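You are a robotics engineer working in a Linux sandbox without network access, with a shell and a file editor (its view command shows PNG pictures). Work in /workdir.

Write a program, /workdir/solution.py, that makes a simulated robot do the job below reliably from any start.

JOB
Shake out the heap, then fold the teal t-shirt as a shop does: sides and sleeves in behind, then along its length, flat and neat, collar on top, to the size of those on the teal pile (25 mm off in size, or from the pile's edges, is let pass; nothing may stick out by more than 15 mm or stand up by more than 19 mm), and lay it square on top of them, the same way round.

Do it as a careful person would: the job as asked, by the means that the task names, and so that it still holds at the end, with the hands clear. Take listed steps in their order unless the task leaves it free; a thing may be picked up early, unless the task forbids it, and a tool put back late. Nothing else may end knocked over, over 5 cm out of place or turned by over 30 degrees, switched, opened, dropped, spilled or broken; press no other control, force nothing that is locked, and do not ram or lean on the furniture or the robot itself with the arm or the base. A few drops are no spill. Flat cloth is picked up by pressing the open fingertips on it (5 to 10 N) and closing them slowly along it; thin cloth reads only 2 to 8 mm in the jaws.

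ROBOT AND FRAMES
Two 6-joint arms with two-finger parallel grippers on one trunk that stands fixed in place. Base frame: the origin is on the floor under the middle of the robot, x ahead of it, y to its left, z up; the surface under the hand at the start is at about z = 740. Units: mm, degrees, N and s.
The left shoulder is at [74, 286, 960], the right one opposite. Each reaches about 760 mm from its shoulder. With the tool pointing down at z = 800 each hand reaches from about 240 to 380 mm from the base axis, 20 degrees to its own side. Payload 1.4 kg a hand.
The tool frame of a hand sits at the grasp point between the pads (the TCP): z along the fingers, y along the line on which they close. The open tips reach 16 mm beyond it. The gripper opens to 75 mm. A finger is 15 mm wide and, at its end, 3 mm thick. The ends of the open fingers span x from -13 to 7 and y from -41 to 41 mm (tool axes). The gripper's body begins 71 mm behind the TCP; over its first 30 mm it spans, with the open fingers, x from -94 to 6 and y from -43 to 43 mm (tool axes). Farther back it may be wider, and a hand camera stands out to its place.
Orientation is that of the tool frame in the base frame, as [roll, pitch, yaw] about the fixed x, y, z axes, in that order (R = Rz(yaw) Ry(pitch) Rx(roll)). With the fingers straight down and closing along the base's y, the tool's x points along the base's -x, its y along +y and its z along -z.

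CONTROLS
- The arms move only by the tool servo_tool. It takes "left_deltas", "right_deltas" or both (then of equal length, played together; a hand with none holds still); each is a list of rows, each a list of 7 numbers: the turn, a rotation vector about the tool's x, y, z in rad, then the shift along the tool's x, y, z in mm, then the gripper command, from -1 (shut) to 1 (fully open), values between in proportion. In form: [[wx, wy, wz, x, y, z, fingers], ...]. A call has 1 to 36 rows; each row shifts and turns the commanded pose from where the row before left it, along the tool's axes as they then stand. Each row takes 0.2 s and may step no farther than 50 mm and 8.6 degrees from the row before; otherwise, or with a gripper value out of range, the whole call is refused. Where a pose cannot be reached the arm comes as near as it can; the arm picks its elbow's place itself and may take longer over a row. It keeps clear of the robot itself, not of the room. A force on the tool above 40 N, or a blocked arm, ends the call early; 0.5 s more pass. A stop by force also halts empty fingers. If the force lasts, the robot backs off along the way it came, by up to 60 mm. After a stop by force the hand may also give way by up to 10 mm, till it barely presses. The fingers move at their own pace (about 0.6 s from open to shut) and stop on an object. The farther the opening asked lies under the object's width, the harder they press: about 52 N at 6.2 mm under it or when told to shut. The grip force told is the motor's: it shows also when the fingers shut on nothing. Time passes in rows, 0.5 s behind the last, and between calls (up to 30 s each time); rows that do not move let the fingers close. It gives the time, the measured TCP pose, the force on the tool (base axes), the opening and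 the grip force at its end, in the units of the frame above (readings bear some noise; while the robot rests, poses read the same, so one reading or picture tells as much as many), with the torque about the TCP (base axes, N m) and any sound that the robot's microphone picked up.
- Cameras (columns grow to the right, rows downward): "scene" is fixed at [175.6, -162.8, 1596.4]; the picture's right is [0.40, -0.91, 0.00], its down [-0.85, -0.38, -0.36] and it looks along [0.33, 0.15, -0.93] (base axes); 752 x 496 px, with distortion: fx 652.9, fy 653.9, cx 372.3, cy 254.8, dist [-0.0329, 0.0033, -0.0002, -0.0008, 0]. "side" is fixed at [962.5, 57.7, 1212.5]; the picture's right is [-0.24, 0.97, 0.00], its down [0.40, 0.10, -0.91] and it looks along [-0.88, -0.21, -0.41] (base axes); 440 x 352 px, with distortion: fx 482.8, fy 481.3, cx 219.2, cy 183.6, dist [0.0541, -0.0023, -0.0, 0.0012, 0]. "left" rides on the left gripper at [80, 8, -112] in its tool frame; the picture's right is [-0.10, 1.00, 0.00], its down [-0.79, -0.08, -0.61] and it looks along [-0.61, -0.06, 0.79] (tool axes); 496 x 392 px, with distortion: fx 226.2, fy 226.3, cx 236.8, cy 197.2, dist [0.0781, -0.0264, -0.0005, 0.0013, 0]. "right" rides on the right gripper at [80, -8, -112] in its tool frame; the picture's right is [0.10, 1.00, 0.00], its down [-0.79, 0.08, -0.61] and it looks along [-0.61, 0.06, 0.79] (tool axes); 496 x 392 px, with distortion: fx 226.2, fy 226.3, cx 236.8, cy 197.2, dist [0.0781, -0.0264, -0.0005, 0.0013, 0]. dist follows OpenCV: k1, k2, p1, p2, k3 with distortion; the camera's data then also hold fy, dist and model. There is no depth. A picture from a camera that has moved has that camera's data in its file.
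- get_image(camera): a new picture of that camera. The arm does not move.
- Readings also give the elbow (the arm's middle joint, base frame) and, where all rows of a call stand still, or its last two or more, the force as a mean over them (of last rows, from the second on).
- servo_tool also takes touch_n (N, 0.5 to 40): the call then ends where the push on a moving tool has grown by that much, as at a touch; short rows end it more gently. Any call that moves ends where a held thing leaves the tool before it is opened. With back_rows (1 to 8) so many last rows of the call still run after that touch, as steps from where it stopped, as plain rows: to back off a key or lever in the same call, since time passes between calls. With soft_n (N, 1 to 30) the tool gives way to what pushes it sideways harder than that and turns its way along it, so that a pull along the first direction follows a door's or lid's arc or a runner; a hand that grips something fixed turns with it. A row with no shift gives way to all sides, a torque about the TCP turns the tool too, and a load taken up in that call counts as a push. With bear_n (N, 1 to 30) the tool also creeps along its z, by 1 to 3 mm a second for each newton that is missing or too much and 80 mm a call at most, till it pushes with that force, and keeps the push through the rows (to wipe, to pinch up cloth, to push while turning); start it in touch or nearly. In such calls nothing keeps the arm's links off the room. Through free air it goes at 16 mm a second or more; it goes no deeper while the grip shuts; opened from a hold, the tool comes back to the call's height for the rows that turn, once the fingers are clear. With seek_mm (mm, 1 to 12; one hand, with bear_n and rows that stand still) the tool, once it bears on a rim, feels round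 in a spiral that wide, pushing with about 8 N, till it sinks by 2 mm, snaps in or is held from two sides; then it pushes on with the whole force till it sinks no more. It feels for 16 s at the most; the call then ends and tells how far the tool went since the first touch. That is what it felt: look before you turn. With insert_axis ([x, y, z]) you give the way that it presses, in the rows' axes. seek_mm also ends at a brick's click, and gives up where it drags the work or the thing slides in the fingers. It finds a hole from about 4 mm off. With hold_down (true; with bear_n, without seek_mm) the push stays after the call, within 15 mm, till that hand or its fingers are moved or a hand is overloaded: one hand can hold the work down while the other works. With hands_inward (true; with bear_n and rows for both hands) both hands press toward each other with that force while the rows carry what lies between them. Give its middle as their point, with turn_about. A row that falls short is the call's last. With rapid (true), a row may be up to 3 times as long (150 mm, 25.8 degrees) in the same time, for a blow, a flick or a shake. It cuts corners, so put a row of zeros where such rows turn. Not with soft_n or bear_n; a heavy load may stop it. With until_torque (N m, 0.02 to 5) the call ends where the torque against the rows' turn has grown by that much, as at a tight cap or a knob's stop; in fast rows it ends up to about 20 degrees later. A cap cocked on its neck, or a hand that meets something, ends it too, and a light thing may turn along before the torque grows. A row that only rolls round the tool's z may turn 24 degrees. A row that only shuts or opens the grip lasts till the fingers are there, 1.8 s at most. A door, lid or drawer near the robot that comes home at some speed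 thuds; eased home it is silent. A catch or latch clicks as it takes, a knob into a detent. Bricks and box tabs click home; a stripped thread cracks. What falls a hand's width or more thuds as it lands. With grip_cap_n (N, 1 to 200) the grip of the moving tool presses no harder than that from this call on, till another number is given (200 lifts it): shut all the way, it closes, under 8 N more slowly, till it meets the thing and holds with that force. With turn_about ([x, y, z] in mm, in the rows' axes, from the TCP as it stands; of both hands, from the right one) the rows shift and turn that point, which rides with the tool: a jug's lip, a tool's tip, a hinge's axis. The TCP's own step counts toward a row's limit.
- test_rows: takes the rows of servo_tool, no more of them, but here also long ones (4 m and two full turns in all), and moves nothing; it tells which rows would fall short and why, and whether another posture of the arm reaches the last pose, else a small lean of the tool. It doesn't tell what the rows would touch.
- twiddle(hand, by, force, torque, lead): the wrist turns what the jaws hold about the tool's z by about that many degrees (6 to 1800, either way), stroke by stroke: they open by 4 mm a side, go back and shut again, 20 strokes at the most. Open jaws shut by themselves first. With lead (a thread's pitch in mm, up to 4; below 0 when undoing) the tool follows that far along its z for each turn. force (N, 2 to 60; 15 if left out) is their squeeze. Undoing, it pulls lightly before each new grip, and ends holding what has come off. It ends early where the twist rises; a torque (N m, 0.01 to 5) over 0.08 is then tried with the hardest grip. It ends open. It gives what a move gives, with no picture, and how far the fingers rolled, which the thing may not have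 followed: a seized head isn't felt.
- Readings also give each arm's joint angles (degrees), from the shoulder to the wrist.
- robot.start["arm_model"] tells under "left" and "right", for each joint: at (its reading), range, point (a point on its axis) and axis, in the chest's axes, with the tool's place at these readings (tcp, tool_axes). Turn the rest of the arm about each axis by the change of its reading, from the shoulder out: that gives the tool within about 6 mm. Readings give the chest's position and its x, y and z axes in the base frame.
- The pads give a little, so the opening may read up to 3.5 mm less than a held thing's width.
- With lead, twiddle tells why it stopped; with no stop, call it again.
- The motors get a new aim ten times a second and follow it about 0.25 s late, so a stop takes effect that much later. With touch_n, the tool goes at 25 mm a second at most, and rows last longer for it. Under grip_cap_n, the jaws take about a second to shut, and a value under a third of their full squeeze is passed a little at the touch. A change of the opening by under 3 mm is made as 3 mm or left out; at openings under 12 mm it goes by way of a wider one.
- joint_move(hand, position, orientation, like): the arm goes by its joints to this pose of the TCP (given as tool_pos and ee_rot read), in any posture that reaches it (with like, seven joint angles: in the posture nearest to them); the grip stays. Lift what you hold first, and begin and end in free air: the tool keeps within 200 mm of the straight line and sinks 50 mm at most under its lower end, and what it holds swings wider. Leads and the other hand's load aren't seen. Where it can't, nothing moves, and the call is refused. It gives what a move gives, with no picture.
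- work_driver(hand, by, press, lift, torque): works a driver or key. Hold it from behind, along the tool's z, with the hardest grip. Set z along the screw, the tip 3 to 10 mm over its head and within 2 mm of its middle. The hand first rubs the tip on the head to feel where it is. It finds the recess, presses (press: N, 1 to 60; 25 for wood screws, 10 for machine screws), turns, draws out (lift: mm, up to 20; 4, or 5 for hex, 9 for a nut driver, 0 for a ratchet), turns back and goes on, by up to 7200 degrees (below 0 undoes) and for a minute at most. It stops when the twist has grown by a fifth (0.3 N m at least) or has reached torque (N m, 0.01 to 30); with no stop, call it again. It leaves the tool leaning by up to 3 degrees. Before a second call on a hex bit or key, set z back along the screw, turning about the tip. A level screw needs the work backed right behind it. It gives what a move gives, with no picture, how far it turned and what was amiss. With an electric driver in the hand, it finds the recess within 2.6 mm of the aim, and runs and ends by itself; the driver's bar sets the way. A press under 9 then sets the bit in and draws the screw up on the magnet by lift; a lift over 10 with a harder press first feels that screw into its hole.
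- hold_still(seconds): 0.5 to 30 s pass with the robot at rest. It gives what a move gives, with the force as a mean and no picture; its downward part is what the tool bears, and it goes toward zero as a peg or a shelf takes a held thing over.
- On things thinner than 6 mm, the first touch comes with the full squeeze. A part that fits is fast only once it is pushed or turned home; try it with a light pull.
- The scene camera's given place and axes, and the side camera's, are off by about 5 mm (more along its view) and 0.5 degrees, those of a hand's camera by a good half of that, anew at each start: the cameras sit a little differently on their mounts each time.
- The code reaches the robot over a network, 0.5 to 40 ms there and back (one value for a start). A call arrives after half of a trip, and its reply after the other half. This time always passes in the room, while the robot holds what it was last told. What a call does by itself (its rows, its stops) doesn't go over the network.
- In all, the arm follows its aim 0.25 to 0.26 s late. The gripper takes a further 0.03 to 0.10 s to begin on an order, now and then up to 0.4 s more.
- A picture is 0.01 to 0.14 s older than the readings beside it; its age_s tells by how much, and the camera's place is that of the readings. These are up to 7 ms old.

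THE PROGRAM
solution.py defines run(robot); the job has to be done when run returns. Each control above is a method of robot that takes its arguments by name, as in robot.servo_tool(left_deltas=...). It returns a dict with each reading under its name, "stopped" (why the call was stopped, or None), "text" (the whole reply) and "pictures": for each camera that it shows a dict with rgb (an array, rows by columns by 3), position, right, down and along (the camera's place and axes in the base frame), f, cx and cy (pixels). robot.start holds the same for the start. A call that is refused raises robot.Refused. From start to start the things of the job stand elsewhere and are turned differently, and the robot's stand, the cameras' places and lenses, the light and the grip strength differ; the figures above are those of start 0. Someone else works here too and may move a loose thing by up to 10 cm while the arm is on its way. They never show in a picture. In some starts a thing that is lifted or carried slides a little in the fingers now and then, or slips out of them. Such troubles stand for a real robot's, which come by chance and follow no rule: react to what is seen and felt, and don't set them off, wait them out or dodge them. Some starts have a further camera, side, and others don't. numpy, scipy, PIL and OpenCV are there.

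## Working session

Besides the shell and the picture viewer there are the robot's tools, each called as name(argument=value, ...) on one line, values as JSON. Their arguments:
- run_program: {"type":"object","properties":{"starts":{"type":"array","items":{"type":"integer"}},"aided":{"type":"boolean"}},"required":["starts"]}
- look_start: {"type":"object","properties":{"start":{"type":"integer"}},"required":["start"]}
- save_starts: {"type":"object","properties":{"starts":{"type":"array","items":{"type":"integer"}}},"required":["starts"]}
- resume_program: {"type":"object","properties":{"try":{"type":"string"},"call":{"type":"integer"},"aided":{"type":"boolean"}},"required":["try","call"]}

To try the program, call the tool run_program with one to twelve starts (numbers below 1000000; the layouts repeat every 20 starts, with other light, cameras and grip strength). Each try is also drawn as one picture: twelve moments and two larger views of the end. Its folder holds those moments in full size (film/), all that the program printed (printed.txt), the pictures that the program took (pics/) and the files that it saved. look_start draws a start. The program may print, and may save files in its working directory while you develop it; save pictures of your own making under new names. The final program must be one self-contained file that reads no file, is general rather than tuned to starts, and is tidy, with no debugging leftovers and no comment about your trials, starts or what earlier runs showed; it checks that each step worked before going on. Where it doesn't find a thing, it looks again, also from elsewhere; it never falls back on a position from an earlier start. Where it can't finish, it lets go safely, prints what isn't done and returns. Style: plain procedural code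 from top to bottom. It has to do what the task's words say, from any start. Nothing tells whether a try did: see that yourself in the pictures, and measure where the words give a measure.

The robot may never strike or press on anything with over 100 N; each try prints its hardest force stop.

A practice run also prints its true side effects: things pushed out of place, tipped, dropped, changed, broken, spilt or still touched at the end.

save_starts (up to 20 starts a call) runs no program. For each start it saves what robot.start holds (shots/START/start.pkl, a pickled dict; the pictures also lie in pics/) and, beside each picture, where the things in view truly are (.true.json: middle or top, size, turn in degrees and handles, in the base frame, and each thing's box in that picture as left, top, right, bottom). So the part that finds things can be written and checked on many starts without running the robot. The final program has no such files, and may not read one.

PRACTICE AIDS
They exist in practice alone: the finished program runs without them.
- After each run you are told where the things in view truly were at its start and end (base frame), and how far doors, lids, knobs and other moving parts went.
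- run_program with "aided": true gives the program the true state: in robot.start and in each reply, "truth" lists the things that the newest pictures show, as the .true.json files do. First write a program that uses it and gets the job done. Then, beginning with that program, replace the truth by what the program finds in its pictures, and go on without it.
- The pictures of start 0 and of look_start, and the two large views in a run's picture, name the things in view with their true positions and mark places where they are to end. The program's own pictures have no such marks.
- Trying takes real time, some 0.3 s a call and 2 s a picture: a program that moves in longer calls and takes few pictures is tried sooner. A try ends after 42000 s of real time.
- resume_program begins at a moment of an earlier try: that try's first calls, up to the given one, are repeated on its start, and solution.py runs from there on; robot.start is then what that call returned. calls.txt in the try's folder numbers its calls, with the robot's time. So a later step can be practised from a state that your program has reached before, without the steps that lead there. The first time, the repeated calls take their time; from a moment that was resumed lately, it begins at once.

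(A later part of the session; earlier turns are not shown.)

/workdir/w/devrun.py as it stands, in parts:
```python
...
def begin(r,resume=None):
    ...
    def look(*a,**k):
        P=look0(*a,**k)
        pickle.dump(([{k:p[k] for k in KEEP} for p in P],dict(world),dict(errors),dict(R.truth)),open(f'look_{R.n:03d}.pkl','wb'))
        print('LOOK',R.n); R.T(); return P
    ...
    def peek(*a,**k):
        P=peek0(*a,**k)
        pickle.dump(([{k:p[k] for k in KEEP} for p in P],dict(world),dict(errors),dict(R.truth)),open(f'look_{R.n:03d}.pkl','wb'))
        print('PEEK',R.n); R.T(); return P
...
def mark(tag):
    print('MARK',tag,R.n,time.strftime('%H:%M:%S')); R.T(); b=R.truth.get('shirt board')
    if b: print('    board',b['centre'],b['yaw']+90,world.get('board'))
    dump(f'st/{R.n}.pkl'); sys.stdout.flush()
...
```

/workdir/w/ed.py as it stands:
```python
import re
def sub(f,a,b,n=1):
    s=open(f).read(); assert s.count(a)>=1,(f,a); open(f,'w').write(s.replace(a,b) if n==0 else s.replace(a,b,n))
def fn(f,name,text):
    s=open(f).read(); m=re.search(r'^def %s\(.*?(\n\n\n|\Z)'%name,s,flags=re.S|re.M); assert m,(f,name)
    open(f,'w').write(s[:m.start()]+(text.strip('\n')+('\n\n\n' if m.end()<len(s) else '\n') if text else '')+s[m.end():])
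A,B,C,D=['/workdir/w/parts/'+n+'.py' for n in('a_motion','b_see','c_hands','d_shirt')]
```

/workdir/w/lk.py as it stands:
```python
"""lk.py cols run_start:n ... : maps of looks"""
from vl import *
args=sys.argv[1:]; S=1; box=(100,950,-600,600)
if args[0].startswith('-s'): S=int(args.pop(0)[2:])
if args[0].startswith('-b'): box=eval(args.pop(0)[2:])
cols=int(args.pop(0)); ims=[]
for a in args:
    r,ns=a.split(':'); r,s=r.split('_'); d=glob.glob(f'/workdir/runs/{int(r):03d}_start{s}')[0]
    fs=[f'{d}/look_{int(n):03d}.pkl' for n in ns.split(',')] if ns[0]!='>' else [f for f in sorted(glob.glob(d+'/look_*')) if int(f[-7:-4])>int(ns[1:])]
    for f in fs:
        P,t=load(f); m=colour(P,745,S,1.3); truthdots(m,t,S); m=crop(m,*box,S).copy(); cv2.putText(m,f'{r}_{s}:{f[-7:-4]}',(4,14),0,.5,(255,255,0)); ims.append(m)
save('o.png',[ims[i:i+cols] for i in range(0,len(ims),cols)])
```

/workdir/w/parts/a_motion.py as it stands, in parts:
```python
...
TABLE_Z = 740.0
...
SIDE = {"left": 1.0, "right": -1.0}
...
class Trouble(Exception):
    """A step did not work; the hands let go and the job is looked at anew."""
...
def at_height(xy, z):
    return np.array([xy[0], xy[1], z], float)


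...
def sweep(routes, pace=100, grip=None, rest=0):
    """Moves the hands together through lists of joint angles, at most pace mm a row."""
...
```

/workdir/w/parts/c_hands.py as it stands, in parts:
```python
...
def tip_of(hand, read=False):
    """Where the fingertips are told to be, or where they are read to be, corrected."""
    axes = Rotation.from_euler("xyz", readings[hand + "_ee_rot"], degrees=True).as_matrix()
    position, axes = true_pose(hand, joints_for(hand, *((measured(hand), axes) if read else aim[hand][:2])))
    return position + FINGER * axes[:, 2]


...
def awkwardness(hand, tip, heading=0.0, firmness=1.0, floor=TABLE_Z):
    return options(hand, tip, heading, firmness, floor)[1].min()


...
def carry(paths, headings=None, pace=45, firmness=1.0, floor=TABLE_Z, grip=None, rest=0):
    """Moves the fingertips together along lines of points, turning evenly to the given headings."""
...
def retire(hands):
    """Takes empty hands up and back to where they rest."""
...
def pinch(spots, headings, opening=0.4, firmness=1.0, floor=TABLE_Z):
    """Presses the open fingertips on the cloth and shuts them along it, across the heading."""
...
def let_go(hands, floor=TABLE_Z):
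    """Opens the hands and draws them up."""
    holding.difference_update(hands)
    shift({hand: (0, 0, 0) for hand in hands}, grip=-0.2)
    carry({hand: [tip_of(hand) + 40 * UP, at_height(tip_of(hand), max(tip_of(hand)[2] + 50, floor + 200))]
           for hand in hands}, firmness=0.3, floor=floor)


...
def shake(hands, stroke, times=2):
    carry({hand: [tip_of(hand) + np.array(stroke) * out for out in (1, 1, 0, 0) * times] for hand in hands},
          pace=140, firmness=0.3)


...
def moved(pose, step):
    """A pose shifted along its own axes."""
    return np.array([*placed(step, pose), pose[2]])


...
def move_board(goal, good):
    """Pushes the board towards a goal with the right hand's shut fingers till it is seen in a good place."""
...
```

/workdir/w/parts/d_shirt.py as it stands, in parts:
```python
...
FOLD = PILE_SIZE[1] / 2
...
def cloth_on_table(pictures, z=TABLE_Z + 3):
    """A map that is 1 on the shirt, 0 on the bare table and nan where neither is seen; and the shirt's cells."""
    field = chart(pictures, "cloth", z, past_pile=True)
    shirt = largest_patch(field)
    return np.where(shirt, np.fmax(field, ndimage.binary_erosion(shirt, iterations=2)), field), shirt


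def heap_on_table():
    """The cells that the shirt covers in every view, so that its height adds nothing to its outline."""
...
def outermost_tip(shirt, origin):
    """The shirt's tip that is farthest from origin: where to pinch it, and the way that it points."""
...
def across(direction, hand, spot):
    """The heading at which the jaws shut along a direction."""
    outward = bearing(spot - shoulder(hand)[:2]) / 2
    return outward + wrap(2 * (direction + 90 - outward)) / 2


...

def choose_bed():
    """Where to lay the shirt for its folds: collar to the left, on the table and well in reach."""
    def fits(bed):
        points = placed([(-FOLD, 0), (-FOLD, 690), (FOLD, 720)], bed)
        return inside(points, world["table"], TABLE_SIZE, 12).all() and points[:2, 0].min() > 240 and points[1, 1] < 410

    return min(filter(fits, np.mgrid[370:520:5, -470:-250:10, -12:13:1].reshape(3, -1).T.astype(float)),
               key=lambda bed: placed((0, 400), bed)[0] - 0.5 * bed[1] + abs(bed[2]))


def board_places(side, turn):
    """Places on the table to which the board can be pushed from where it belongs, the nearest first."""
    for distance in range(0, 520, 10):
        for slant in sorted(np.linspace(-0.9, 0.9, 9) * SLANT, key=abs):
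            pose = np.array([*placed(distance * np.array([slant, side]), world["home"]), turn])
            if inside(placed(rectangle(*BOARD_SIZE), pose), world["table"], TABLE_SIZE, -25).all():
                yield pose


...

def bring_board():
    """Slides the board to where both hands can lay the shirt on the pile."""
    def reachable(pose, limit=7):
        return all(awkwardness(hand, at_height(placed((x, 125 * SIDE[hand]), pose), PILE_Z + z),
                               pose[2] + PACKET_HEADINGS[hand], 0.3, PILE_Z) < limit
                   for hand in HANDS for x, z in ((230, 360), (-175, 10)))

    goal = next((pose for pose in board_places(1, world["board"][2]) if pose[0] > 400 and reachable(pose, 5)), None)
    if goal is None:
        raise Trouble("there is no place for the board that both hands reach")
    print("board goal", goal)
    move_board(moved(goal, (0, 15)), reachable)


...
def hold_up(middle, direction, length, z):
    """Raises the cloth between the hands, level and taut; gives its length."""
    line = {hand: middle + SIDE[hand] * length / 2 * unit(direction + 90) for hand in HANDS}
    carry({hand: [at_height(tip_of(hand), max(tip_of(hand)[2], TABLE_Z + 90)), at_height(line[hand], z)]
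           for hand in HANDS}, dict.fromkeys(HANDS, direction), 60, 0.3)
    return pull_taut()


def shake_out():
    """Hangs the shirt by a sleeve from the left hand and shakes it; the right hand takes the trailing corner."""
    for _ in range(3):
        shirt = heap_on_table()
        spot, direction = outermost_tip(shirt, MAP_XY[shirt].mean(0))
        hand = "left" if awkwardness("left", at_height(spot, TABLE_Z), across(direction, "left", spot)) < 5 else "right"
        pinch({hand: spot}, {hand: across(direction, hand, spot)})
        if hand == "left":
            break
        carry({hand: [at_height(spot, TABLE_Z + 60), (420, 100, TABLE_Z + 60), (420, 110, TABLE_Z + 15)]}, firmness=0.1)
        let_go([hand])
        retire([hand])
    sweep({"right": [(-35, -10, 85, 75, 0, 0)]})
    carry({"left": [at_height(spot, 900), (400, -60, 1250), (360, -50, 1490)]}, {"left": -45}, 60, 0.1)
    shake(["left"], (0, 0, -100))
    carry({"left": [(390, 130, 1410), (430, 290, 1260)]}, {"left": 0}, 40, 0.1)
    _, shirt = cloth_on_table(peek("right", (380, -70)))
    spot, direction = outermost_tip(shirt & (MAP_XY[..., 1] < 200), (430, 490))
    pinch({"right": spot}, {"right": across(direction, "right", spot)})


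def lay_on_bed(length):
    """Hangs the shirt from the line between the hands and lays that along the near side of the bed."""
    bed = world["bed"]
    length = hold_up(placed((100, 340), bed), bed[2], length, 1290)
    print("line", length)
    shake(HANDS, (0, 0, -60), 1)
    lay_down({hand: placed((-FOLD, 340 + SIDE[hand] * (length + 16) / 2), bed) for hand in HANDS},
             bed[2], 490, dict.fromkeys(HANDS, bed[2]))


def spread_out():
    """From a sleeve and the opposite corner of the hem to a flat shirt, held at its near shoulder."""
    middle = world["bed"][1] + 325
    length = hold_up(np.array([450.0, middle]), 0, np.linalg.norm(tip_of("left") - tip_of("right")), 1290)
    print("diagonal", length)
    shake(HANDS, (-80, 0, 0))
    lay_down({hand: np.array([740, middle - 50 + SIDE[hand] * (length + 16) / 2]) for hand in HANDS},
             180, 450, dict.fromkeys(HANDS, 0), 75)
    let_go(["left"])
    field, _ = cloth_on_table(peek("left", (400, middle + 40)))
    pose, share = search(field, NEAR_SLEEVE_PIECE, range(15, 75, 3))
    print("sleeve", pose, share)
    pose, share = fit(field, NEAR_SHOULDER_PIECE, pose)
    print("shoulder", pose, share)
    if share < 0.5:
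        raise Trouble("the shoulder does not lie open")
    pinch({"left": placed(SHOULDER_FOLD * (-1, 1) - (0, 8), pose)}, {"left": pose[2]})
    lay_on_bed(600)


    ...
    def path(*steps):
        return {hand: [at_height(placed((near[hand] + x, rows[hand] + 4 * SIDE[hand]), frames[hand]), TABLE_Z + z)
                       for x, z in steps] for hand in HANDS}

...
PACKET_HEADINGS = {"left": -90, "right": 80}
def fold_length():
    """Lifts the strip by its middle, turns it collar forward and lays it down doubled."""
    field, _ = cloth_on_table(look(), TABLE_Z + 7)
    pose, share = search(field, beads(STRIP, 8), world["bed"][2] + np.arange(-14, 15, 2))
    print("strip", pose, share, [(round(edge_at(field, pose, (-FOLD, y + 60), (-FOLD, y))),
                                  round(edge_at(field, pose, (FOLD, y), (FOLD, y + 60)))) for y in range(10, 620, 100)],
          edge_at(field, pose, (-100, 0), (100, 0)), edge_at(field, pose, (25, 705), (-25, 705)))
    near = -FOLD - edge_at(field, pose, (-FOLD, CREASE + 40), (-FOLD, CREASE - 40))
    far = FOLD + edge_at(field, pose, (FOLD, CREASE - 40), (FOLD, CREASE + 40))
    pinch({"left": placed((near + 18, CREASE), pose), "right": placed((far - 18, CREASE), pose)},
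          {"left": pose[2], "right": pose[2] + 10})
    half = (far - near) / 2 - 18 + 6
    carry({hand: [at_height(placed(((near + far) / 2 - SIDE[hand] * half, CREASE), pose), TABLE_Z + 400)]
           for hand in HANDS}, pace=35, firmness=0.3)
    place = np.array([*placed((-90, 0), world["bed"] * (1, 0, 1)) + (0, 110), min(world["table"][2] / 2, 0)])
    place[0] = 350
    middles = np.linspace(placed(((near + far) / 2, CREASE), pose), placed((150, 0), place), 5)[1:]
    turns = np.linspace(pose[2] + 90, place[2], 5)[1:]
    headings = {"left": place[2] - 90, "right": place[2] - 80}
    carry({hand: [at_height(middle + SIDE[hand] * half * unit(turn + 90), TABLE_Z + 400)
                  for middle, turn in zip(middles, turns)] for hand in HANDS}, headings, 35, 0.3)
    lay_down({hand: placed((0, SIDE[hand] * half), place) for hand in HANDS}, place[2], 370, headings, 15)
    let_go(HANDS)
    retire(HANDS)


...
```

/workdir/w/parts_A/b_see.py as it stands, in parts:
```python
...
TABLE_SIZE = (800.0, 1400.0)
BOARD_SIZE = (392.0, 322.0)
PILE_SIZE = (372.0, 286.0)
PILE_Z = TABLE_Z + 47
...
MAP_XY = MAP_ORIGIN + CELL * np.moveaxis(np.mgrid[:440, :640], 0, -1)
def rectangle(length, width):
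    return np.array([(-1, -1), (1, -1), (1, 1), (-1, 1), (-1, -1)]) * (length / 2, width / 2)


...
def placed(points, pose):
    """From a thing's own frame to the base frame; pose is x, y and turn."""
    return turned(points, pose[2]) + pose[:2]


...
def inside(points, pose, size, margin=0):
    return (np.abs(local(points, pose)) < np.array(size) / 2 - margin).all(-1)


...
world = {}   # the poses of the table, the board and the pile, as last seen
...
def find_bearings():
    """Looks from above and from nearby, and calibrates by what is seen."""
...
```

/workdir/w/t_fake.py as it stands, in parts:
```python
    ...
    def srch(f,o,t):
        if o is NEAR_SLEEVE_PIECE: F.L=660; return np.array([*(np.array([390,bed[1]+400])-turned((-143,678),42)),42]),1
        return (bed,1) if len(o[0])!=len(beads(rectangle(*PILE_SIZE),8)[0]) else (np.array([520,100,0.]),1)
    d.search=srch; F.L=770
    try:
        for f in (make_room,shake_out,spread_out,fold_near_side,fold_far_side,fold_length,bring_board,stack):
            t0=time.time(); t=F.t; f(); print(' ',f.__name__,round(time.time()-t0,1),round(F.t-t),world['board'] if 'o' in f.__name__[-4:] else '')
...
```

View /workdir/w/o.png

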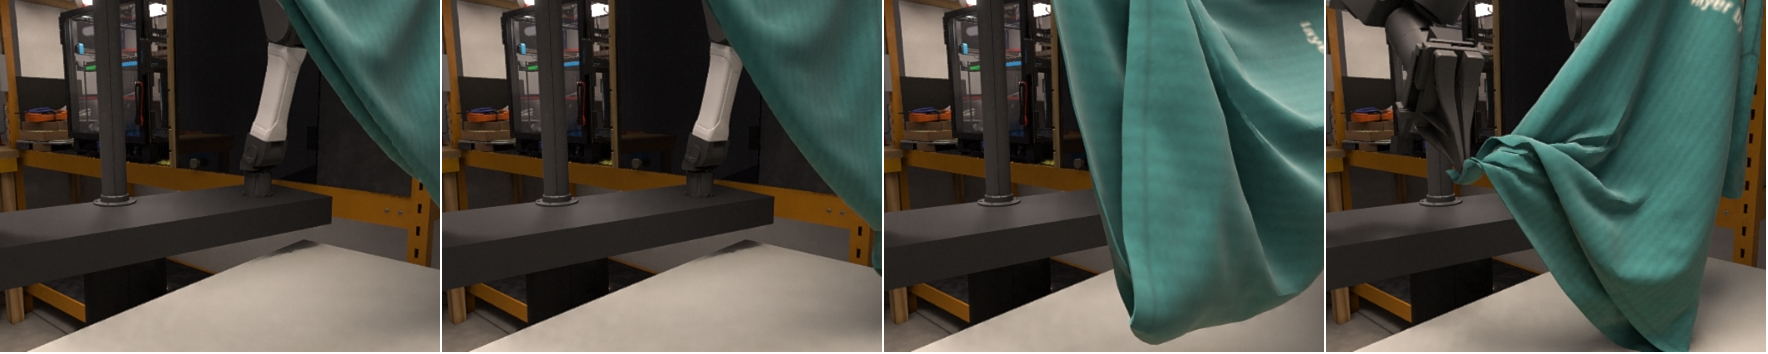

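```bash
cd /workdir/w; python3 - <<'EOF'
from ed import *
fn(D,'shake_out','''
def take_sleeve():
    """The left hand takes the heap's outermost tip; the right hand draws it over first if it is too far."""
    for _ in range(3):
        shirt = heap_on_table()
        spot, direction = outermost_tip(shirt, MAP_XY[shirt].mean(0))
        hand = "left" if awkwardness("left", at_height(spot, TABLE_Z), across(direction, "left", spot)) < 5 else "right"
        pinch({hand: spot}, {hand: across(direction, hand, spot)})
        if hand == "left":
            return
        carry({hand: [at_height(spot, TABLE_Z + 60), (420, 100, TABLE_Z + 60), (420, 110, TABLE_Z + 15)]}, firmness=0.1)
        let_go([hand])
        retire([hand])
    raise Trouble("the shirt stays out of the left hand's reach")


def shake_out():
    """Shakes the shirt from the left hand, and takes the trailing corner with the right; gives their distance."""
    for _ in range(3):
        sweep({"right": [(-35, -10, 85, 75, 0, 0)]})
        carry({"left": [at_height(tip_of("left"), max(tip_of("left")[2], 900)), (400, -60, 1300), (360, -50, 1490)]},
              {"left": -45}, 60, 0.1)
        shake(["left"], (-60, 110, 0))
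        carry({"left": [(390, 130, 1410), (430, 290, 1260)]}, {"left": 0}, 40, 0.1)
        _, shirt = cloth_on_table(peek("right", (380, -70)))
        spot, direction = outermost_tip(shirt & (MAP_XY[..., 1] < 200), (430, 490))
        pinch({"right": spot}, {"right": across(direction, "right", spot)})
        length = hold_up(np.array([450.0, world["bed"][1] + 325]), 0, 630, 1290)
        print("diagonal", length)
        if length > 705:
            return length
        let_go(["right"])
    raise Trouble("the hands did not get a sleeve and the opposite corner of the hem")
''')
sub(D,'''def spread_out():''','def spread_out(length):')
sub(D,'''    length = hold_up(np.array([450.0, middle]), 0, np.linalg.norm(tip_of("left") - tip_of("right")), 1290)
    print("diagonal", length)
    shake(HANDS, (-80, 0, 0))''','    shake(HANDS, (-130, 0, 0))')
sub(D,'shake(HANDS, (0, 0, -60), 1)','shake(HANDS, (-130, 0, 0))')
fn(D,'bring_board','''
def bring_board():
    """Slides the board up to the folded shirt, where both hands can lay that on the pile."""
    def reachable(pose):
        return all(awkwardness(hand, at_height(placed((x, 125 * SIDE[hand]), pose), PILE_Z + z),
                               pose[2] + PACKET_HEADINGS[hand], 0.3, PILE_Z) < 7
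                   for hand in HANDS for x, z in ((200, 370), (-175, 10)))

    beside = placed((-20, -FOLD - BOARD_SIZE[1] / 2 - 45), world["packet"])
    goal = min(board_places(1, world["packet"][2]), key=lambda pose: np.linalg.norm((pose[:2] - beside) * (1, 5)))
    print("board goal", goal, reachable(goal), reachable(goal - (0, 20, 0)))
    move_board(goal, lambda pose: reachable(pose) and pose[1] > goal[1] - 30)
''')
sub(D,'''    place = np.array([*placed((-90, 0), world["bed"] * (1, 0, 1)) + (0, 110), min(world["table"][2] / 2, 0)])
    place[0] = 350
''','''    world["packet"] = next(pose for pose in (np.array([460, y, min(world["table"][2] / 2, 0)]) for y in range(160, -200, -5))
                           if inside(placed(rectangle(*PILE_SIZE), pose), world["table"], TABLE_SIZE, -5).all())
    place = moved(world["packet"], (-PILE_SIZE[0] / 2, 0))
''')
sub('t_fake.py',"for f in (make_room,shake_out,spread_out,","for f in (make_room,take_sleeve,lambda:spread_out(shake_out()),")
sub('t_fake.py',"(np.array([520,100,0.]),1)","(world['packet'],1)")
EOF
cat > ../solution.py <<'EOF'
import sys; sys.path.insert(0,'/workdir/w')
import devrun; from devrun import mark
from d_shirt import *
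import d_shirt as d, traceback
def spread(): spread_out(shake_out())
def run(r):
    devrun.begin(r)
    try:
        find_bearings(); world['home']=world['board']; world['bed']=choose_bed(); print(world['bed']); mark('cal')
        for step in (make_room, take_sleeve, spread, fold_near_side, fold_far_side, fold_length, bring_board, stack, put_board_back):
            step(); mark(step.__name__)
        d.look()
    except Exception: traceback.print_exc(file=sys.stdout)
EOF
cp ../solution.py drv_full.py
python3 t_fake.py 20 21 22 24 25 27 29 32 33 34 38 39 2>&1 | grep -vE "^(sleeve|shoulder|line|hem|near|strip|diag)|^  [a-z<]"
```

```text
== 20 [ 554.4 -423.   -14.6] [ 385. -430.   -8.]
board goal [ 384.6 -326.1   -7.3] True False
packet [460.   15.   -7.3] 1 [0, 0, 0, 0]
== 21 [ 539.6 -382.8   -7.8] [ 385. -410.    0.]
board goal [ 412.3 -190.9   -3.9] True True
packet [460.  160.   -3.9] 1 [0, 0, 0, 0]
== 22 [ 549.4 -372.7   -3.8] [ 385. -410.    0.]
board goal [ 442.2 -191.8   -1.9] True True
packet [460.  160.   -1.9] 1 [0, 0, 0, 0]
== 24 [ 535.8 -423.8  -12. ] [ 385. -440.   -4.]
board goal [ 382.9 -202.5   -6. ] True True
packet [460. 145.  -6.] 1 [0, 0, 0, 0]
== 25 [ 524.2 -399.2   -9. ] [ 385. -430.    0.]
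board goal [ 420.1 -189.4   -4.5] True True
packet [460.  160.   -4.5] 1 [0, 0, 0, 0]
== 27 [ 521.7 -416.4  -12. ] [ 385. -450.   -2.]
board goal [ 421.3 -191.9   -6. ] True True
packet [460. 150.  -6.] 1 [0, 0, 0, 0]
== 29 [ 536.8 -385.    -7.5] [ 385. -410.    0.]
board goal [ 434.6 -190.6   -3.7] True True
packet [460.  160.   -3.7] 1 [0, 0, 0, 0]
== 32 [ 648.3 -148.8   14.1] [ 435. -270.    4.]
board goal [ 479.3 -192.2    0. ] True True
packet [460 160   0] 1 [0, 0, 0, 0]
== 33 [ 645.7 -194.3    9.8] [ 420. -280.    3.]
board goal [ 460.4 -192.6    0. ] True True
packet [460 160   0] 1 [0, 0, 0, 0]
== 34 [ 650.3 -170.8   12.3] [ 435. -270.    4.]
board goal [ 461.  -190.3    0. ] True True
packet [460 160   0] 1 [0, 0, 0, 0]
== 38 [ 637.7 -214.6   10. ] [ 400. -280.    1.]
board goal [ 438.5 -192.6    0. ] True True
packet [460 160   0] 1 [0, 0, 0, 0]
== 39 [ 664.4 -174.6   11.9] [ 435. -270.    4.]
board goal [ 478.1 -193.     0. ] True True
packet [460 160   0] 1 [0, 0, 0, 0]
```

```bash
cd /workdir/w; python3 - <<'EOF'
from ed import *
s=open(D).read(); a=s.index('    world["packet"] = next('); b=s.index('    place = moved(')
open(D,'w').write(s[:a]+'''    poses = [np.array([x, y, min(world["table"][2] / 2, 0)]) for x in range(460, 540, 5) for y in range(0, 161, 5)]
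    world["packet"] = max((pose for pose in poses if on_table(placed(rectangle(*PILE_SIZE), pose), 5)),
                          key=lambda pose: pose[1] - pose[0])
'''+s[b:])
sub(D,'inside(points, world["table"], TABLE_SIZE, 12).all()','on_table(points, 12)')
sub(D,'inside(placed(rectangle(*BOARD_SIZE), pose), world["table"], TABLE_SIZE, -25).all()','on_table(placed(rectangle(*BOARD_SIZE), pose), -25)')
sub(D,'def choose_bed():','''def on_table(points, margin):
    return inside(points, world["table"], TABLE_SIZE, margin).all()


def choose_bed():''')
EOF
python3 t_fake.py 20 24 27 32  2>&1 | grep -vE "^(sleeve|shoulder|line|hem|near|strip|diag)|^  [a-z<]"
```

```text
== 20 [ 554.4 -423.   -14.6] [ 385. -430.   -8.]
board goal [ 436.  -215.1   -7.3] True True
packet [500.  130.   -7.3] 1 [0, 0, 0, 0]
== 24 [ 535.8 -423.8  -12. ] [ 385. -440.   -4.]
board goal [ 381.9 -212.5   -6. ] True True
packet [460. 135.  -6.] 1 [0, 0, 0, 0]
== 27 [ 521.7 -416.4  -12. ] [ 385. -450.   -2.]
board goal [ 419.  -201.9   -6. ] True True
packet [460. 140.  -6.] 1 [0, 0, 0, 0]
== 32 [ 648.3 -148.8   14.1] [ 435. -270.    4.]
board goal [ 479.3 -192.2    0. ] True True
packet [460 160   0] 1 [0, 0, 0, 0]
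```

run_program(starts=[32,20], aided=true)

```text
start 32: the program ran to its end; ended at 169 s after 120 calls; force stops 0; side effects: shirt board was pushed out of place; picture: runs/019_start32/film.png
truly, at the start (base frame, mm): teal t-shirt middle [468.0, 49.0, 784.0], its own corners (two of the hem, then the upper outer ends) [[500.0, -40.0, 744.0], [448.0, 55.0, 742.0], [610.0, 3.0, 752.0], [428.0, -33.0, 741.0]], the middle of its top edge [472.0, 163.0, 745.0], 12% lying open
truly, at the end (base frame, mm): teal t-shirt middle [426.0, 100.0, 744.0], its own corners (two of the hem, then the upper outer ends) [[249.0, -240.0, 721.0], [624.0, -251.0, 742.0], [750.0, 290.0, 747.0], [374.0, 285.0, 741.0]], the middle of its top edge [383.0, 396.0, 742.0], 81% lying open; folded teal t-shirt middle [515.0, -474.0, 777.0], turned -78.0 degrees; folded teal t-shirt middle [522.0, -478.0, 758.0], turned -80.0 degrees
truly, parts that move: smoked cupboard door turns from 0 (shut) to 110 (open) degrees: 0 at the start, 0 to 0 on the way, 0 at the end

start 20: the program ran to its end; ended at 174 s after 125 calls; force stops 0; side effects: shirt board was pushed out of place; picture: runs/019_start20/film.png
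truly, at the start (base frame, mm): teal t-shirt middle [497.0, -159.0, 784.0], its own corners (two of the hem, then the upper outer ends) [[482.0, -252.0, 744.0], [482.0, -144.0, 742.0], [599.0, -268.0, 752.0], [422.0, -211.0, 741.0]], the middle of its top edge [556.0, -61.0, 745.0], 12% lying open; folded teal t-shirt middle [355.0, -511.0, 777.0], turned -103.0 degrees; folded teal t-shirt middle [360.0, -518.0, 758.0], turned -105.0 degrees; shirt board middle [362.0, -517.0, 744.0], turned -104.0 degrees
truly, at the end (base frame, mm): teal t-shirt middle [451.0, -68.0, 746.0], its own corners (two of the hem, then the upper outer ends) [[220.0, -363.0, 742.0], [564.0, -451.0, 742.0], [767.0, 19.0, 741.0], [416.0, 136.0, 743.0]], the middle of its top edge [471.0, 231.0, 742.0], 78% lying open; smoked cupboard door middle [98.0, 506.0, 1228.0], turned to 0.0 degrees (shut 0.0, open 110.0)
truly, parts that move: smoked cupboard door turns from 0 (shut) to 110 (open) degrees: 0 at the start, 0 to 0 on the way, 0 at the end
```

```bash
cd /workdir/runs; for s in 32 20; do echo "=== $s"; sed -n '/MARK take_sleeve/,$p' 019_start$s/log.txt | grep -A1 -vE "^#|^    T" | grep -vE "^#|^--" | cut -c1-180; done; cd ../w; python3 lk.py 4 '19_32:>54' '19_20:>58'
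```

```text
=== 32
MARK take_sleeve 58 21:52:22
    T [[502, -40, 742], [455, 57, 742], [615, 15, 753], [428, -33, 741]] neck [483, 164, 744] open 0.12 top 877.0
    board [524.0, -476.0, 744.0] 11.0 [ 521.6 -477.7   10.9]
PEEK 66
    T [[283, 2, 742], [477, 176, 764], [413, 286, 1255], [455, 47, 742]] neck [344, 289, 935] open 0.15 top 1270.0
diagonal 745.4989236233432
PEEK 84
    T [[737, -368, 812], [529, -87, 741], [710, 315, 786], [333, -108, 744]] neck [499, 229, 742] open 0.55 top 835.0
sleeve [ 950.  -309.9   40. ] 0.7572815533980582
shoulder [ 950.6 -309.9   40.2] 0.9322033898305084
line 630.8189091971326
MARK spread 94 22:00:12
    T [[292, -256, 750], [680, -209, 742], [747, 318, 749], [358, 258, 742]] neck [383, 406, 742] open 0.81 top 772.0
    board [524.0, -476.0, 744.0] 11.0 [ 521.6 -477.7   10.9]
PEEK 100
    T [[278, -266, 742], [673, -208, 743], [747, 318, 749], [358, 264, 743]] neck [383, 409, 742] open 0.82 top 769.0
hem [ 447.5 -229.5    4.6] 0.9852941176470589
line 643.1734573106271
MARK fold_near_side 113 22:03:46
    T [[249, -240, 721], [624, -251, 742], [750, 290, 747], [374, 285, 741]] neck [383, 396, 742] open 0.81 top 770.0
    board [524.0, -476.0, 744.0] 11.0 [ 521.6 -477.7   10.9]
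LOOK 120
    T [[249, -240, 721], [624, -251, 742], [750, 290, 747], [374, 285, 741]] neck [383, 396, 742] open 0.81 top 770.0
inspect [ 401.  -268.2   -1.8] 0.42592592592592593 [ 399.7 -265.    -2.2] 0.47058823529411764 [ 495.5 -299.5    8.1] 0.847457627118644 print 0.3555291319857313
Traceback (most recent call last):
  File "solution.py", line 11, in run
    step(); mark(step.__name__)
    ~~~~^^
  File "/workdir/w/parts/d_shirt.py", line 243, in fold_far_side
    field, hem, top = inspect()
                      ~~~~~~~^^
  File "/workdir/w/parts/d_shirt.py", line 237, in inspect
    raise Trouble("the shirt does not lie flat and face up")
a_motion.Trouble: the shirt does not lie flat and face up
=== 20
MARK take_sleeve 62 21:53:39
    T [[499, -229, 744], [456, -113, 741], [435, 102, 761], [430, -203, 741]] neck [398, 45, 743] open 0.15 top 846.0
    board [335.0, -639.0, 744.0] -12.0 [ 334.7 -638.9  -11.6]
PEEK 70
    T [[357, 13, 752], [420, 232, 758], [414, 289, 1245], [423, 66, 741]] neck [365, 290, 959] open 0.14 top 1282.0
diagonal 757.2358523294535
PEEK 89
    T [[736, -537, 813], [537, -212, 741], [731, 204, 752], [361, -256, 743]] neck [525, 79, 742] open 0.55 top 824.0
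sleeve [ 979.  -469.    39.7] 0.7669902912621359
shoulder [ 981.3 -465.3   39.7] 0.9491525423728814
line 612.890043195816
MARK spread 99 22:02:05
    T [[245, -374, 750], [658, -415, 742], [780, 99, 741], [388, 97, 741]] neck [469, 252, 742] open 0.84 top 769.0
    board [335.0, -639.0, 744.0] -12.0 [ 334.7 -638.9  -11.6]
PEEK 105
    T [[226, -380, 743], [656, -414, 742], [780, 99, 741], [389, 103, 741]] neck [470, 253, 742] open 0.85 top 769.0
hem [ 437.2 -391.3   -5.1] 1.0
line 638.7965236745478
MARK fold_near_side 118 22:05:09
    T [[220, -363, 742], [564, -451, 742], [767, 19, 741], [416, 136, 743]] neck [471, 231, 742] open 0.78 top 772.0
    board [335.0, -639.0, 744.0] -12.0 [ 334.7 -638.9  -11.6]
LOOK 125
    T [[220, -363, 742], [564, -451, 742], [767, 19, 741], [416, 136, 743]] neck [471, 231, 742] open 0.78 top 772.0
inspect [ 358.1 -403.3  -13.3] 0.4876543209876543 [ 357.9 -403.6  -13.3] 0.75 [ 358.1 -403.3  -13.3] 0.0 print 0.2294887039239001
Traceback (most recent call last):
  File "solution.py", line 11, in run
    step(); mark(step.__name__)
    ~~~~^^
  File "/workdir/w/parts/d_shirt.py", line 243, in fold_far_side
    field, hem, top = inspect()
                      ~~~~~~~^^
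  File "/workdir/w/parts/d_shirt.py", line 237, in inspect
    raise Trouble("the shirt does not lie flat and face up")
a_motion.Trouble: the shirt does not lie flat and face up
```

View /workdir/w/o.png

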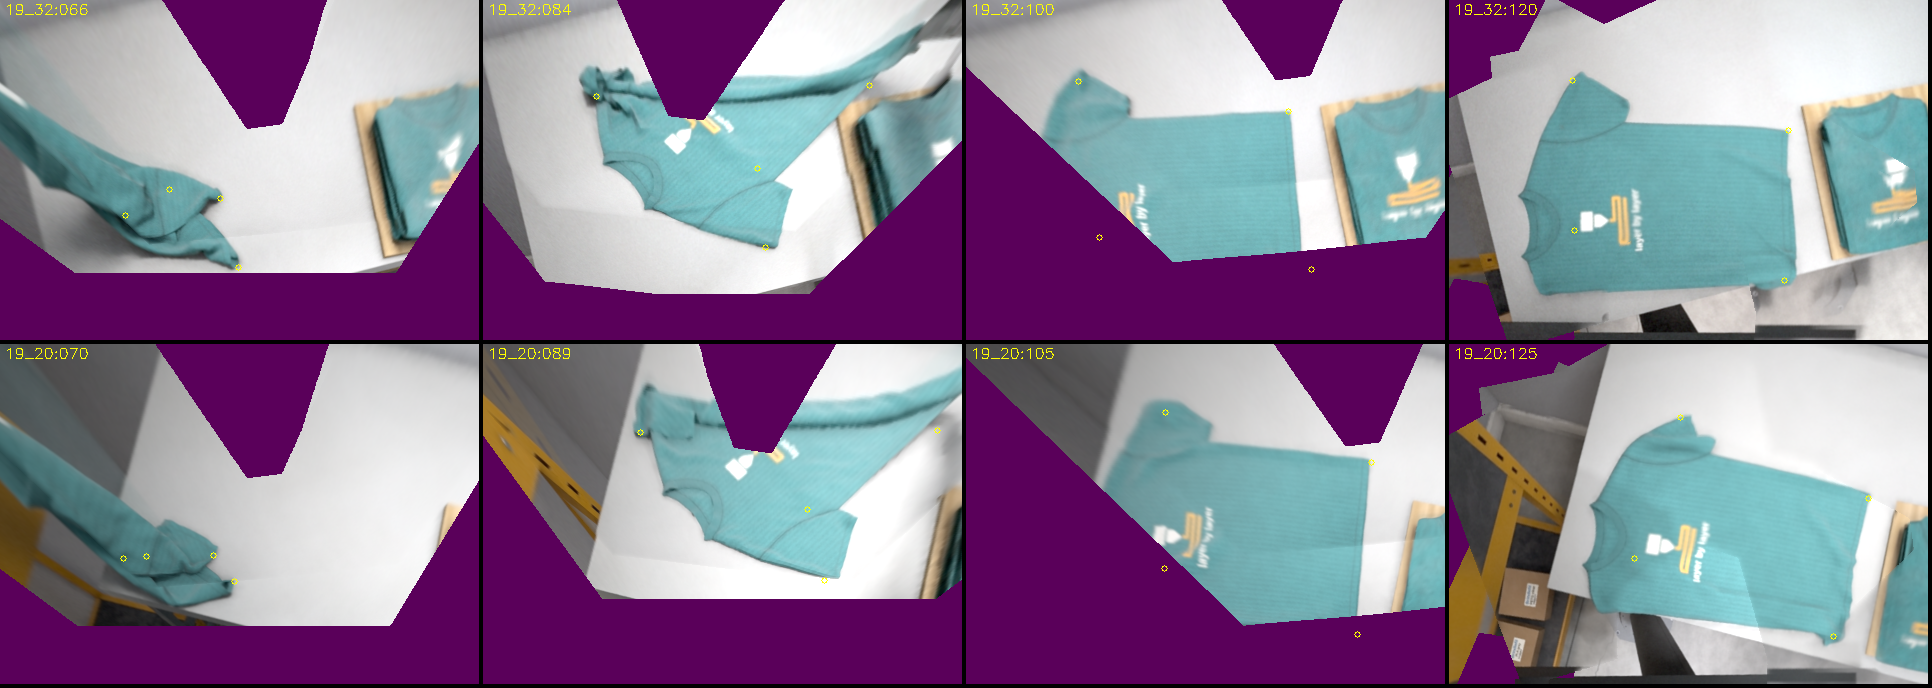

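```bash
cd /workdir/runs; for s in 32 20; do echo "=== $s"; grep -A1 "^\[" 019_start$s/log.txt | head -1; sed -n '/^line/,/MARK fold_near/p' 019_start$s/log.txt | cut -c1-180; done; cd ../w; python3 lk.py -s2 -b120,820,-520,480 2 19_32:120 19_20:125
```

```text
=== 32
[ 435. -270.    4.]
line 630.8189091971326
#92 24r 127.1s 12R  |l 469,393,1305 e1,-15,-7 F-0,-3,-3 w2.3 |r 520,-241,1280 e-3,15,-2 F3,4,3 w3.8
    T [[523, -235, 1281], [657, -194, 918], [588, 342, 815], [482, 263, 1105]] neck [501, 413, 1174] open 0.26 top 1306.0
#93 17r 129.3s 6R  |l 711,404,1240 e3,-10,-7 F5,0,2 w2.3 |r 780,-213,1201 e1,16,-13 F1,1,-1 w3.8
    T [[790, -208, 1205], [817, -180, 826], [786, 357, 747], [719, 280, 1029]] neck [743, 428, 1110] open 0.13 top 1236.0
#94 34r 133.5s 18R  |l 247,379,766 e4,-9,5 F-1,-3,2 w2.3 |r 295,-258,765 e5,7,5 F-1,1,2 w3.8
    T [[292, -256, 750], [680, -209, 742], [747, 318, 749], [358, 258, 742]] neck [383, 406, 742] open 0.81 top 772.0
MARK spread 94 22:00:12
    T [[292, -256, 750], [680, -209, 742], [747, 318, 749], [358, 258, 742]] neck [383, 406, 742] open 0.81 top 772.0
    board [524.0, -476.0, 744.0] 11.0 [ 521.6 -477.7   10.9]
#95 8r 134.5s 1  |r 293,-262,762 e3,3,2 F0,-0,-0 w29.8
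#96 14r 136.1s 5  |r 286,-264,948 e-2,1,-3 F0,-1,-2 w29.8
    T [[278, -266, 742], [673, -208, 743], [748, 318, 749], [358, 264, 742]] neck [383, 409, 742] open 0.82 top 769.0
#97 11r 137.3s 3R  |r 322,-239,1040 e-0,-1,-1 F-3,-1,-3 w0.0
    T [[278, -266, 742], [673, -208, 743], [748, 318, 749], [358, 264, 742]] neck [383, 409, 742] open 0.82 top 769.0
#99 11r 138.5s 3R  |r 468,-235,1029 e-3,1,-0 F-3,0,-2 w0.0
    T [[278, -266, 742], [673, -208, 743], [747, 318, 749], [358, 264, 743]] neck [383, 409, 742] open 0.82 top 769.0
PEEK 100
    T [[278, -266, 742], [673, -208, 743], [747, 318, 749], [358, 264, 743]] neck [383, 409, 742] open 0.82 top 769.0
hem [ 447.5 -229.5    4.6] 0.9852941176470589
#101 15r 140.3s 5R  |r 308,-237,827 e2,-0,2 F1,0,1 w52.5
    T [[278, -266, 742], [673, -208, 743], [747, 318, 749], [358, 264, 743]] neck [383, 409, 742] open 0.82 top 769.0
#102 8r 141.2s 2  |r 310,-237,775 e3,0,3 F-1,-0,2 w52.5
    T [[278, -266, 742], [673, -208, 743], [747, 318, 749], [358, 264, 743]] neck [383, 409, 742] open 0.82 top 769.0
#103 10r 142.4s 3  |r 308,-237,759 e4,-0,18 F-0,-2,16 w52.3
    T [[277, -265, 742], [673, -208, 743], [747, 318, 749], [358, 264, 743]] neck [383, 409, 742] open 0.82 top 767.0
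#104 12r 143.7s 1  |r 308,-226,758 e4,12,17 F0,2,15 w3.1
#105 21r 146.5s 11R  |l 470,384,1309 e0,-3,-3 F-2,-1,-3 w2.3 |r 516,-230,1275 e-5,5,-7 F-3,0,-4 w3.0
    T [[499, -245, 1231], [573, -249, 983], [560, 282, 824], [499, 299, 1086]] neck [507, 395, 1182] open 0.17 top 1318.0
#106 5r 147.3s 1  |l 470,395,1309 e2,-13,-2 F-2,-3,-4 w2.3 |r 519,-242,1276 e-3,13,-6 F2,3,2 w3.0
#107 5r 148.0s 1  |l 468,400,1311 e0,-20,-1 F-1,-4,-5 w2.3 |r 520,-247,1275 e-3,19,-7 F-1,4,-2 w3.0
line 643.1734573106271
#108 23r 151.0s 12R  |l 470,402,1308 e2,-18,-4 F-1,-4,-3 w2.3 |r 522,-245,1278 e-1,20,-4 F2,4,2 w3.0
    T [[483, -247, 1233], [673, -243, 1013], [682, 282, 865], [509, 292, 1097]] neck [522, 399, 1180] open 0.33 top 1322.0
#109 15r 152.9s 6R  |l 712,408,1239 e4,-11,-9 F4,-0,2 w2.3 |r 781,-220,1198 e2,14,-16 F-8,-1,-3 w3.0
    T [[774, -232, 1144], [848, -239, 921], [829, 291, 757], [756, 316, 1009]] neck [759, 412, 1109] open 0.17 top 1236.0
#110 33r 157.1s 18R  |l 248,385,765 e5,-10,4 F2,-2,2 w2.3 |r 295,-262,764 e5,9,4 F-0,1,3 w3.0
    T [[253, -260, 739], [624, -252, 742], [750, 290, 747], [373, 285, 741]] neck [383, 396, 742] open 0.8 top 777.0
#111 7r 158.1s 1  |l 246,392,764 e3,-3,3 F-1,-0,1 w30.6 |r 294,-267,762 e4,4,3 F-0,0,0 w30.0
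#112 10r 159.6s 5  |l 246,392,949 e1,-3,-4 F-1,-0,-2 w30.4 |r 286,-270,948 e-1,1,-3 F-0,0,-2 w30.0
#113 2r 161.0s 4R  |l 335,263,1112 e1,1,1 F-3,1,-2 w30.4 |r 335,-300,1109 e-2,0,-2 F-3,2,-3 w30.0
MARK fold_near_side 113 22:03:46
=== 20
[ 385. -430.   -8.]
line 612.890043195816
#97 21r 132.1s 8R  |l 568,201,1278 e-1,-16,-14 F3,-4,1 w2.3 |r 485,-410,1275 e7,20,-15 F-1,2,-4 w4.4
    T [[492, -412, 1272], [572, -402, 871], [636, 131, 771], [500, 71, 1114]] neck [567, 212, 1136] open 0.23 top 1283.0
#98 13r 133.9s 5R  |l 771,163,1212 e0,-14,-10 F-7,0,-4 w2.3 |r 681,-436,1216 e-2,13,-8 F3,0,1 w4.3
    T [[690, -437, 1216], [753, -429, 812], [818, 106, 743], [741, 38, 1036]] neck [791, 189, 1083] open 0.2 top 1227.0
#99 31r 138.2s 18R  |l 336,231,769 e7,-8,7 F0,-1,1 w2.3 |r 247,-376,766 e0,8,5 F0,2,5 w4.3
    T [[245, -374, 750], [658, -415, 742], [780, 99, 741], [388, 97, 741]] neck [469, 252, 742] open 0.84 top 769.0
MARK spread 99 22:02:05
    T [[245, -374, 750], [658, -415, 742], [780, 99, 741], [388, 97, 741]] neck [469, 252, 742] open 0.84 top 769.0
    board [335.0, -639.0, 744.0] -12.0 [ 334.7 -638.9  -11.6]
#100 7r 139.1s 1  |r 246,-380,763 e-1,4,2 F1,1,2 w30.3
#101 11r 140.7s 5  |r 248,-383,949 e-0,1,-3 F-0,0,-1 w30.3
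    T [[226, -380, 743], [656, -414, 742], [780, 99, 741], [389, 103, 741]] neck [470, 253, 742] open 0.85 top 769.0
#102 8r 141.8s 3R  |r 278,-410,1044 e-1,2,2 F-0,1,-1 w0.0
    T [[226, -380, 743], [656, -414, 742], [780, 99, 741], [389, 103, 741]] neck [470, 253, 742] open 0.85 top 769.0
#104 9r 143.0s 3R  |r 440,-412,1033 e-5,1,-2 F-2,1,-2 w0.0
    T [[226, -380, 743], [656, -414, 742], [780, 99, 741], [389, 103, 741]] neck [470, 253, 742] open 0.85 top 769.0
PEEK 105
    T [[226, -380, 743], [656, -414, 742], [780, 99, 741], [389, 103, 741]] neck [470, 253, 742] open 0.85 top 769.0
hem [ 437.2 -391.3   -5.1] 1.0
#106 11r 144.6s 4R  |r 297,-374,828 e3,-1,5 F-0,-0,0 w52.6
    T [[226, -380, 743], [656, -414, 742], [780, 99, 741], [389, 103, 741]] neck [470, 253, 742] open 0.85 top 769.0
#107 6r 145.6s 2  |r 297,-371,777 e4,1,6 F0,0,2 w52.6
    T [[226, -380, 743], [656, -414, 742], [780, 99, 741], [389, 103, 741]] neck [470, 253, 742] open 0.85 top 769.0
#108 8r 146.7s 3  |r 295,-371,757 e5,1,18 F-1,-1,16 w52.5
    T [[226, -380, 743], [656, -414, 742], [780, 99, 741], [389, 103, 741]] neck [470, 253, 742] open 0.85 top 769.0
#109 10r 148.1s 1  |r 294,-363,757 e5,9,18 F1,1,17 w3.5
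#110 20r 150.9s 11R  |l 564,194,1289 e-3,-7,-3 F-5,0,-5 w2.3 |r 479,-410,1283 e-1,5,-7 F1,-0,2 w3.3
    T [[455, -418, 1180], [529, -466, 988], [603, 50, 800], [552, 116, 1087]] neck [590, 198, 1153] open 0.15 top 1315.0
#111 5r 151.6s 1  |l 568,204,1291 e-1,-15,-1 F2,-3,2 w2.3 |r 479,-421,1285 e1,12,-5 F-2,3,-4 w3.3
#112 4r 152.4s 1  |l 569,208,1290 e-2,-22,-2 F-1,-3,-2 w2.3 |r 480,-428,1278 e5,16,-11 F3,2,3 w3.3
line 638.7965236745478
#113 20r 155.5s 12R  |l 568,209,1289 e-3,-22,-4 F2,-3,2 w2.3 |r 474,-426,1283 e-1,18,-6 F0,1,1 w3.3
    T [[451, -414, 1183], [598, -479, 1004], [764, 17, 858], [517, 118, 1096]] neck [620, 200, 1155] open 0.35 top 1315.0
#114 11r 157.2s 5R  |l 776,174,1207 e4,-16,-15 F-6,1,-2 w2.3 |r 679,-447,1221 e-2,14,-2 F-2,2,-1 w3.3
    T [[669, -446, 1120], [702, -497, 930], [862, -2, 749], [784, 77, 1008]] neck [817, 168, 1084] open 0.19 top 1257.0
#115 32r 161.4s 18R  |l 339,243,766 e9,-9,5 F-0,-2,2 w2.3 |r 249,-387,764 e4,9,2 F0,2,2 w3.3
    T [[221, -366, 741], [564, -451, 742], [767, 19, 741], [416, 139, 743]] neck [474, 235, 742] open 0.77 top 773.0
#116 8r 162.4s 1  |l 336,248,764 e6,-4,3 F1,-2,1 w30.3 |r 249,-392,764 e4,4,2 F0,1,1 w30.3
#117 9r 163.9s 5  |l 335,248,950 e1,-3,-3 F-0,0,-2 w30.3 |r 247,-395,953 e0,2,0 F-0,-1,-1 w30.3
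#118 1r 165.3s 4R  |l 334,259,1112 e-0,-2,1 F-2,0,-3 w30.3 |r 335,-302,1108 e-2,-2,-3 F-2,1,-1 w30.3
MARK fold_near_side 118 22:05:09
```

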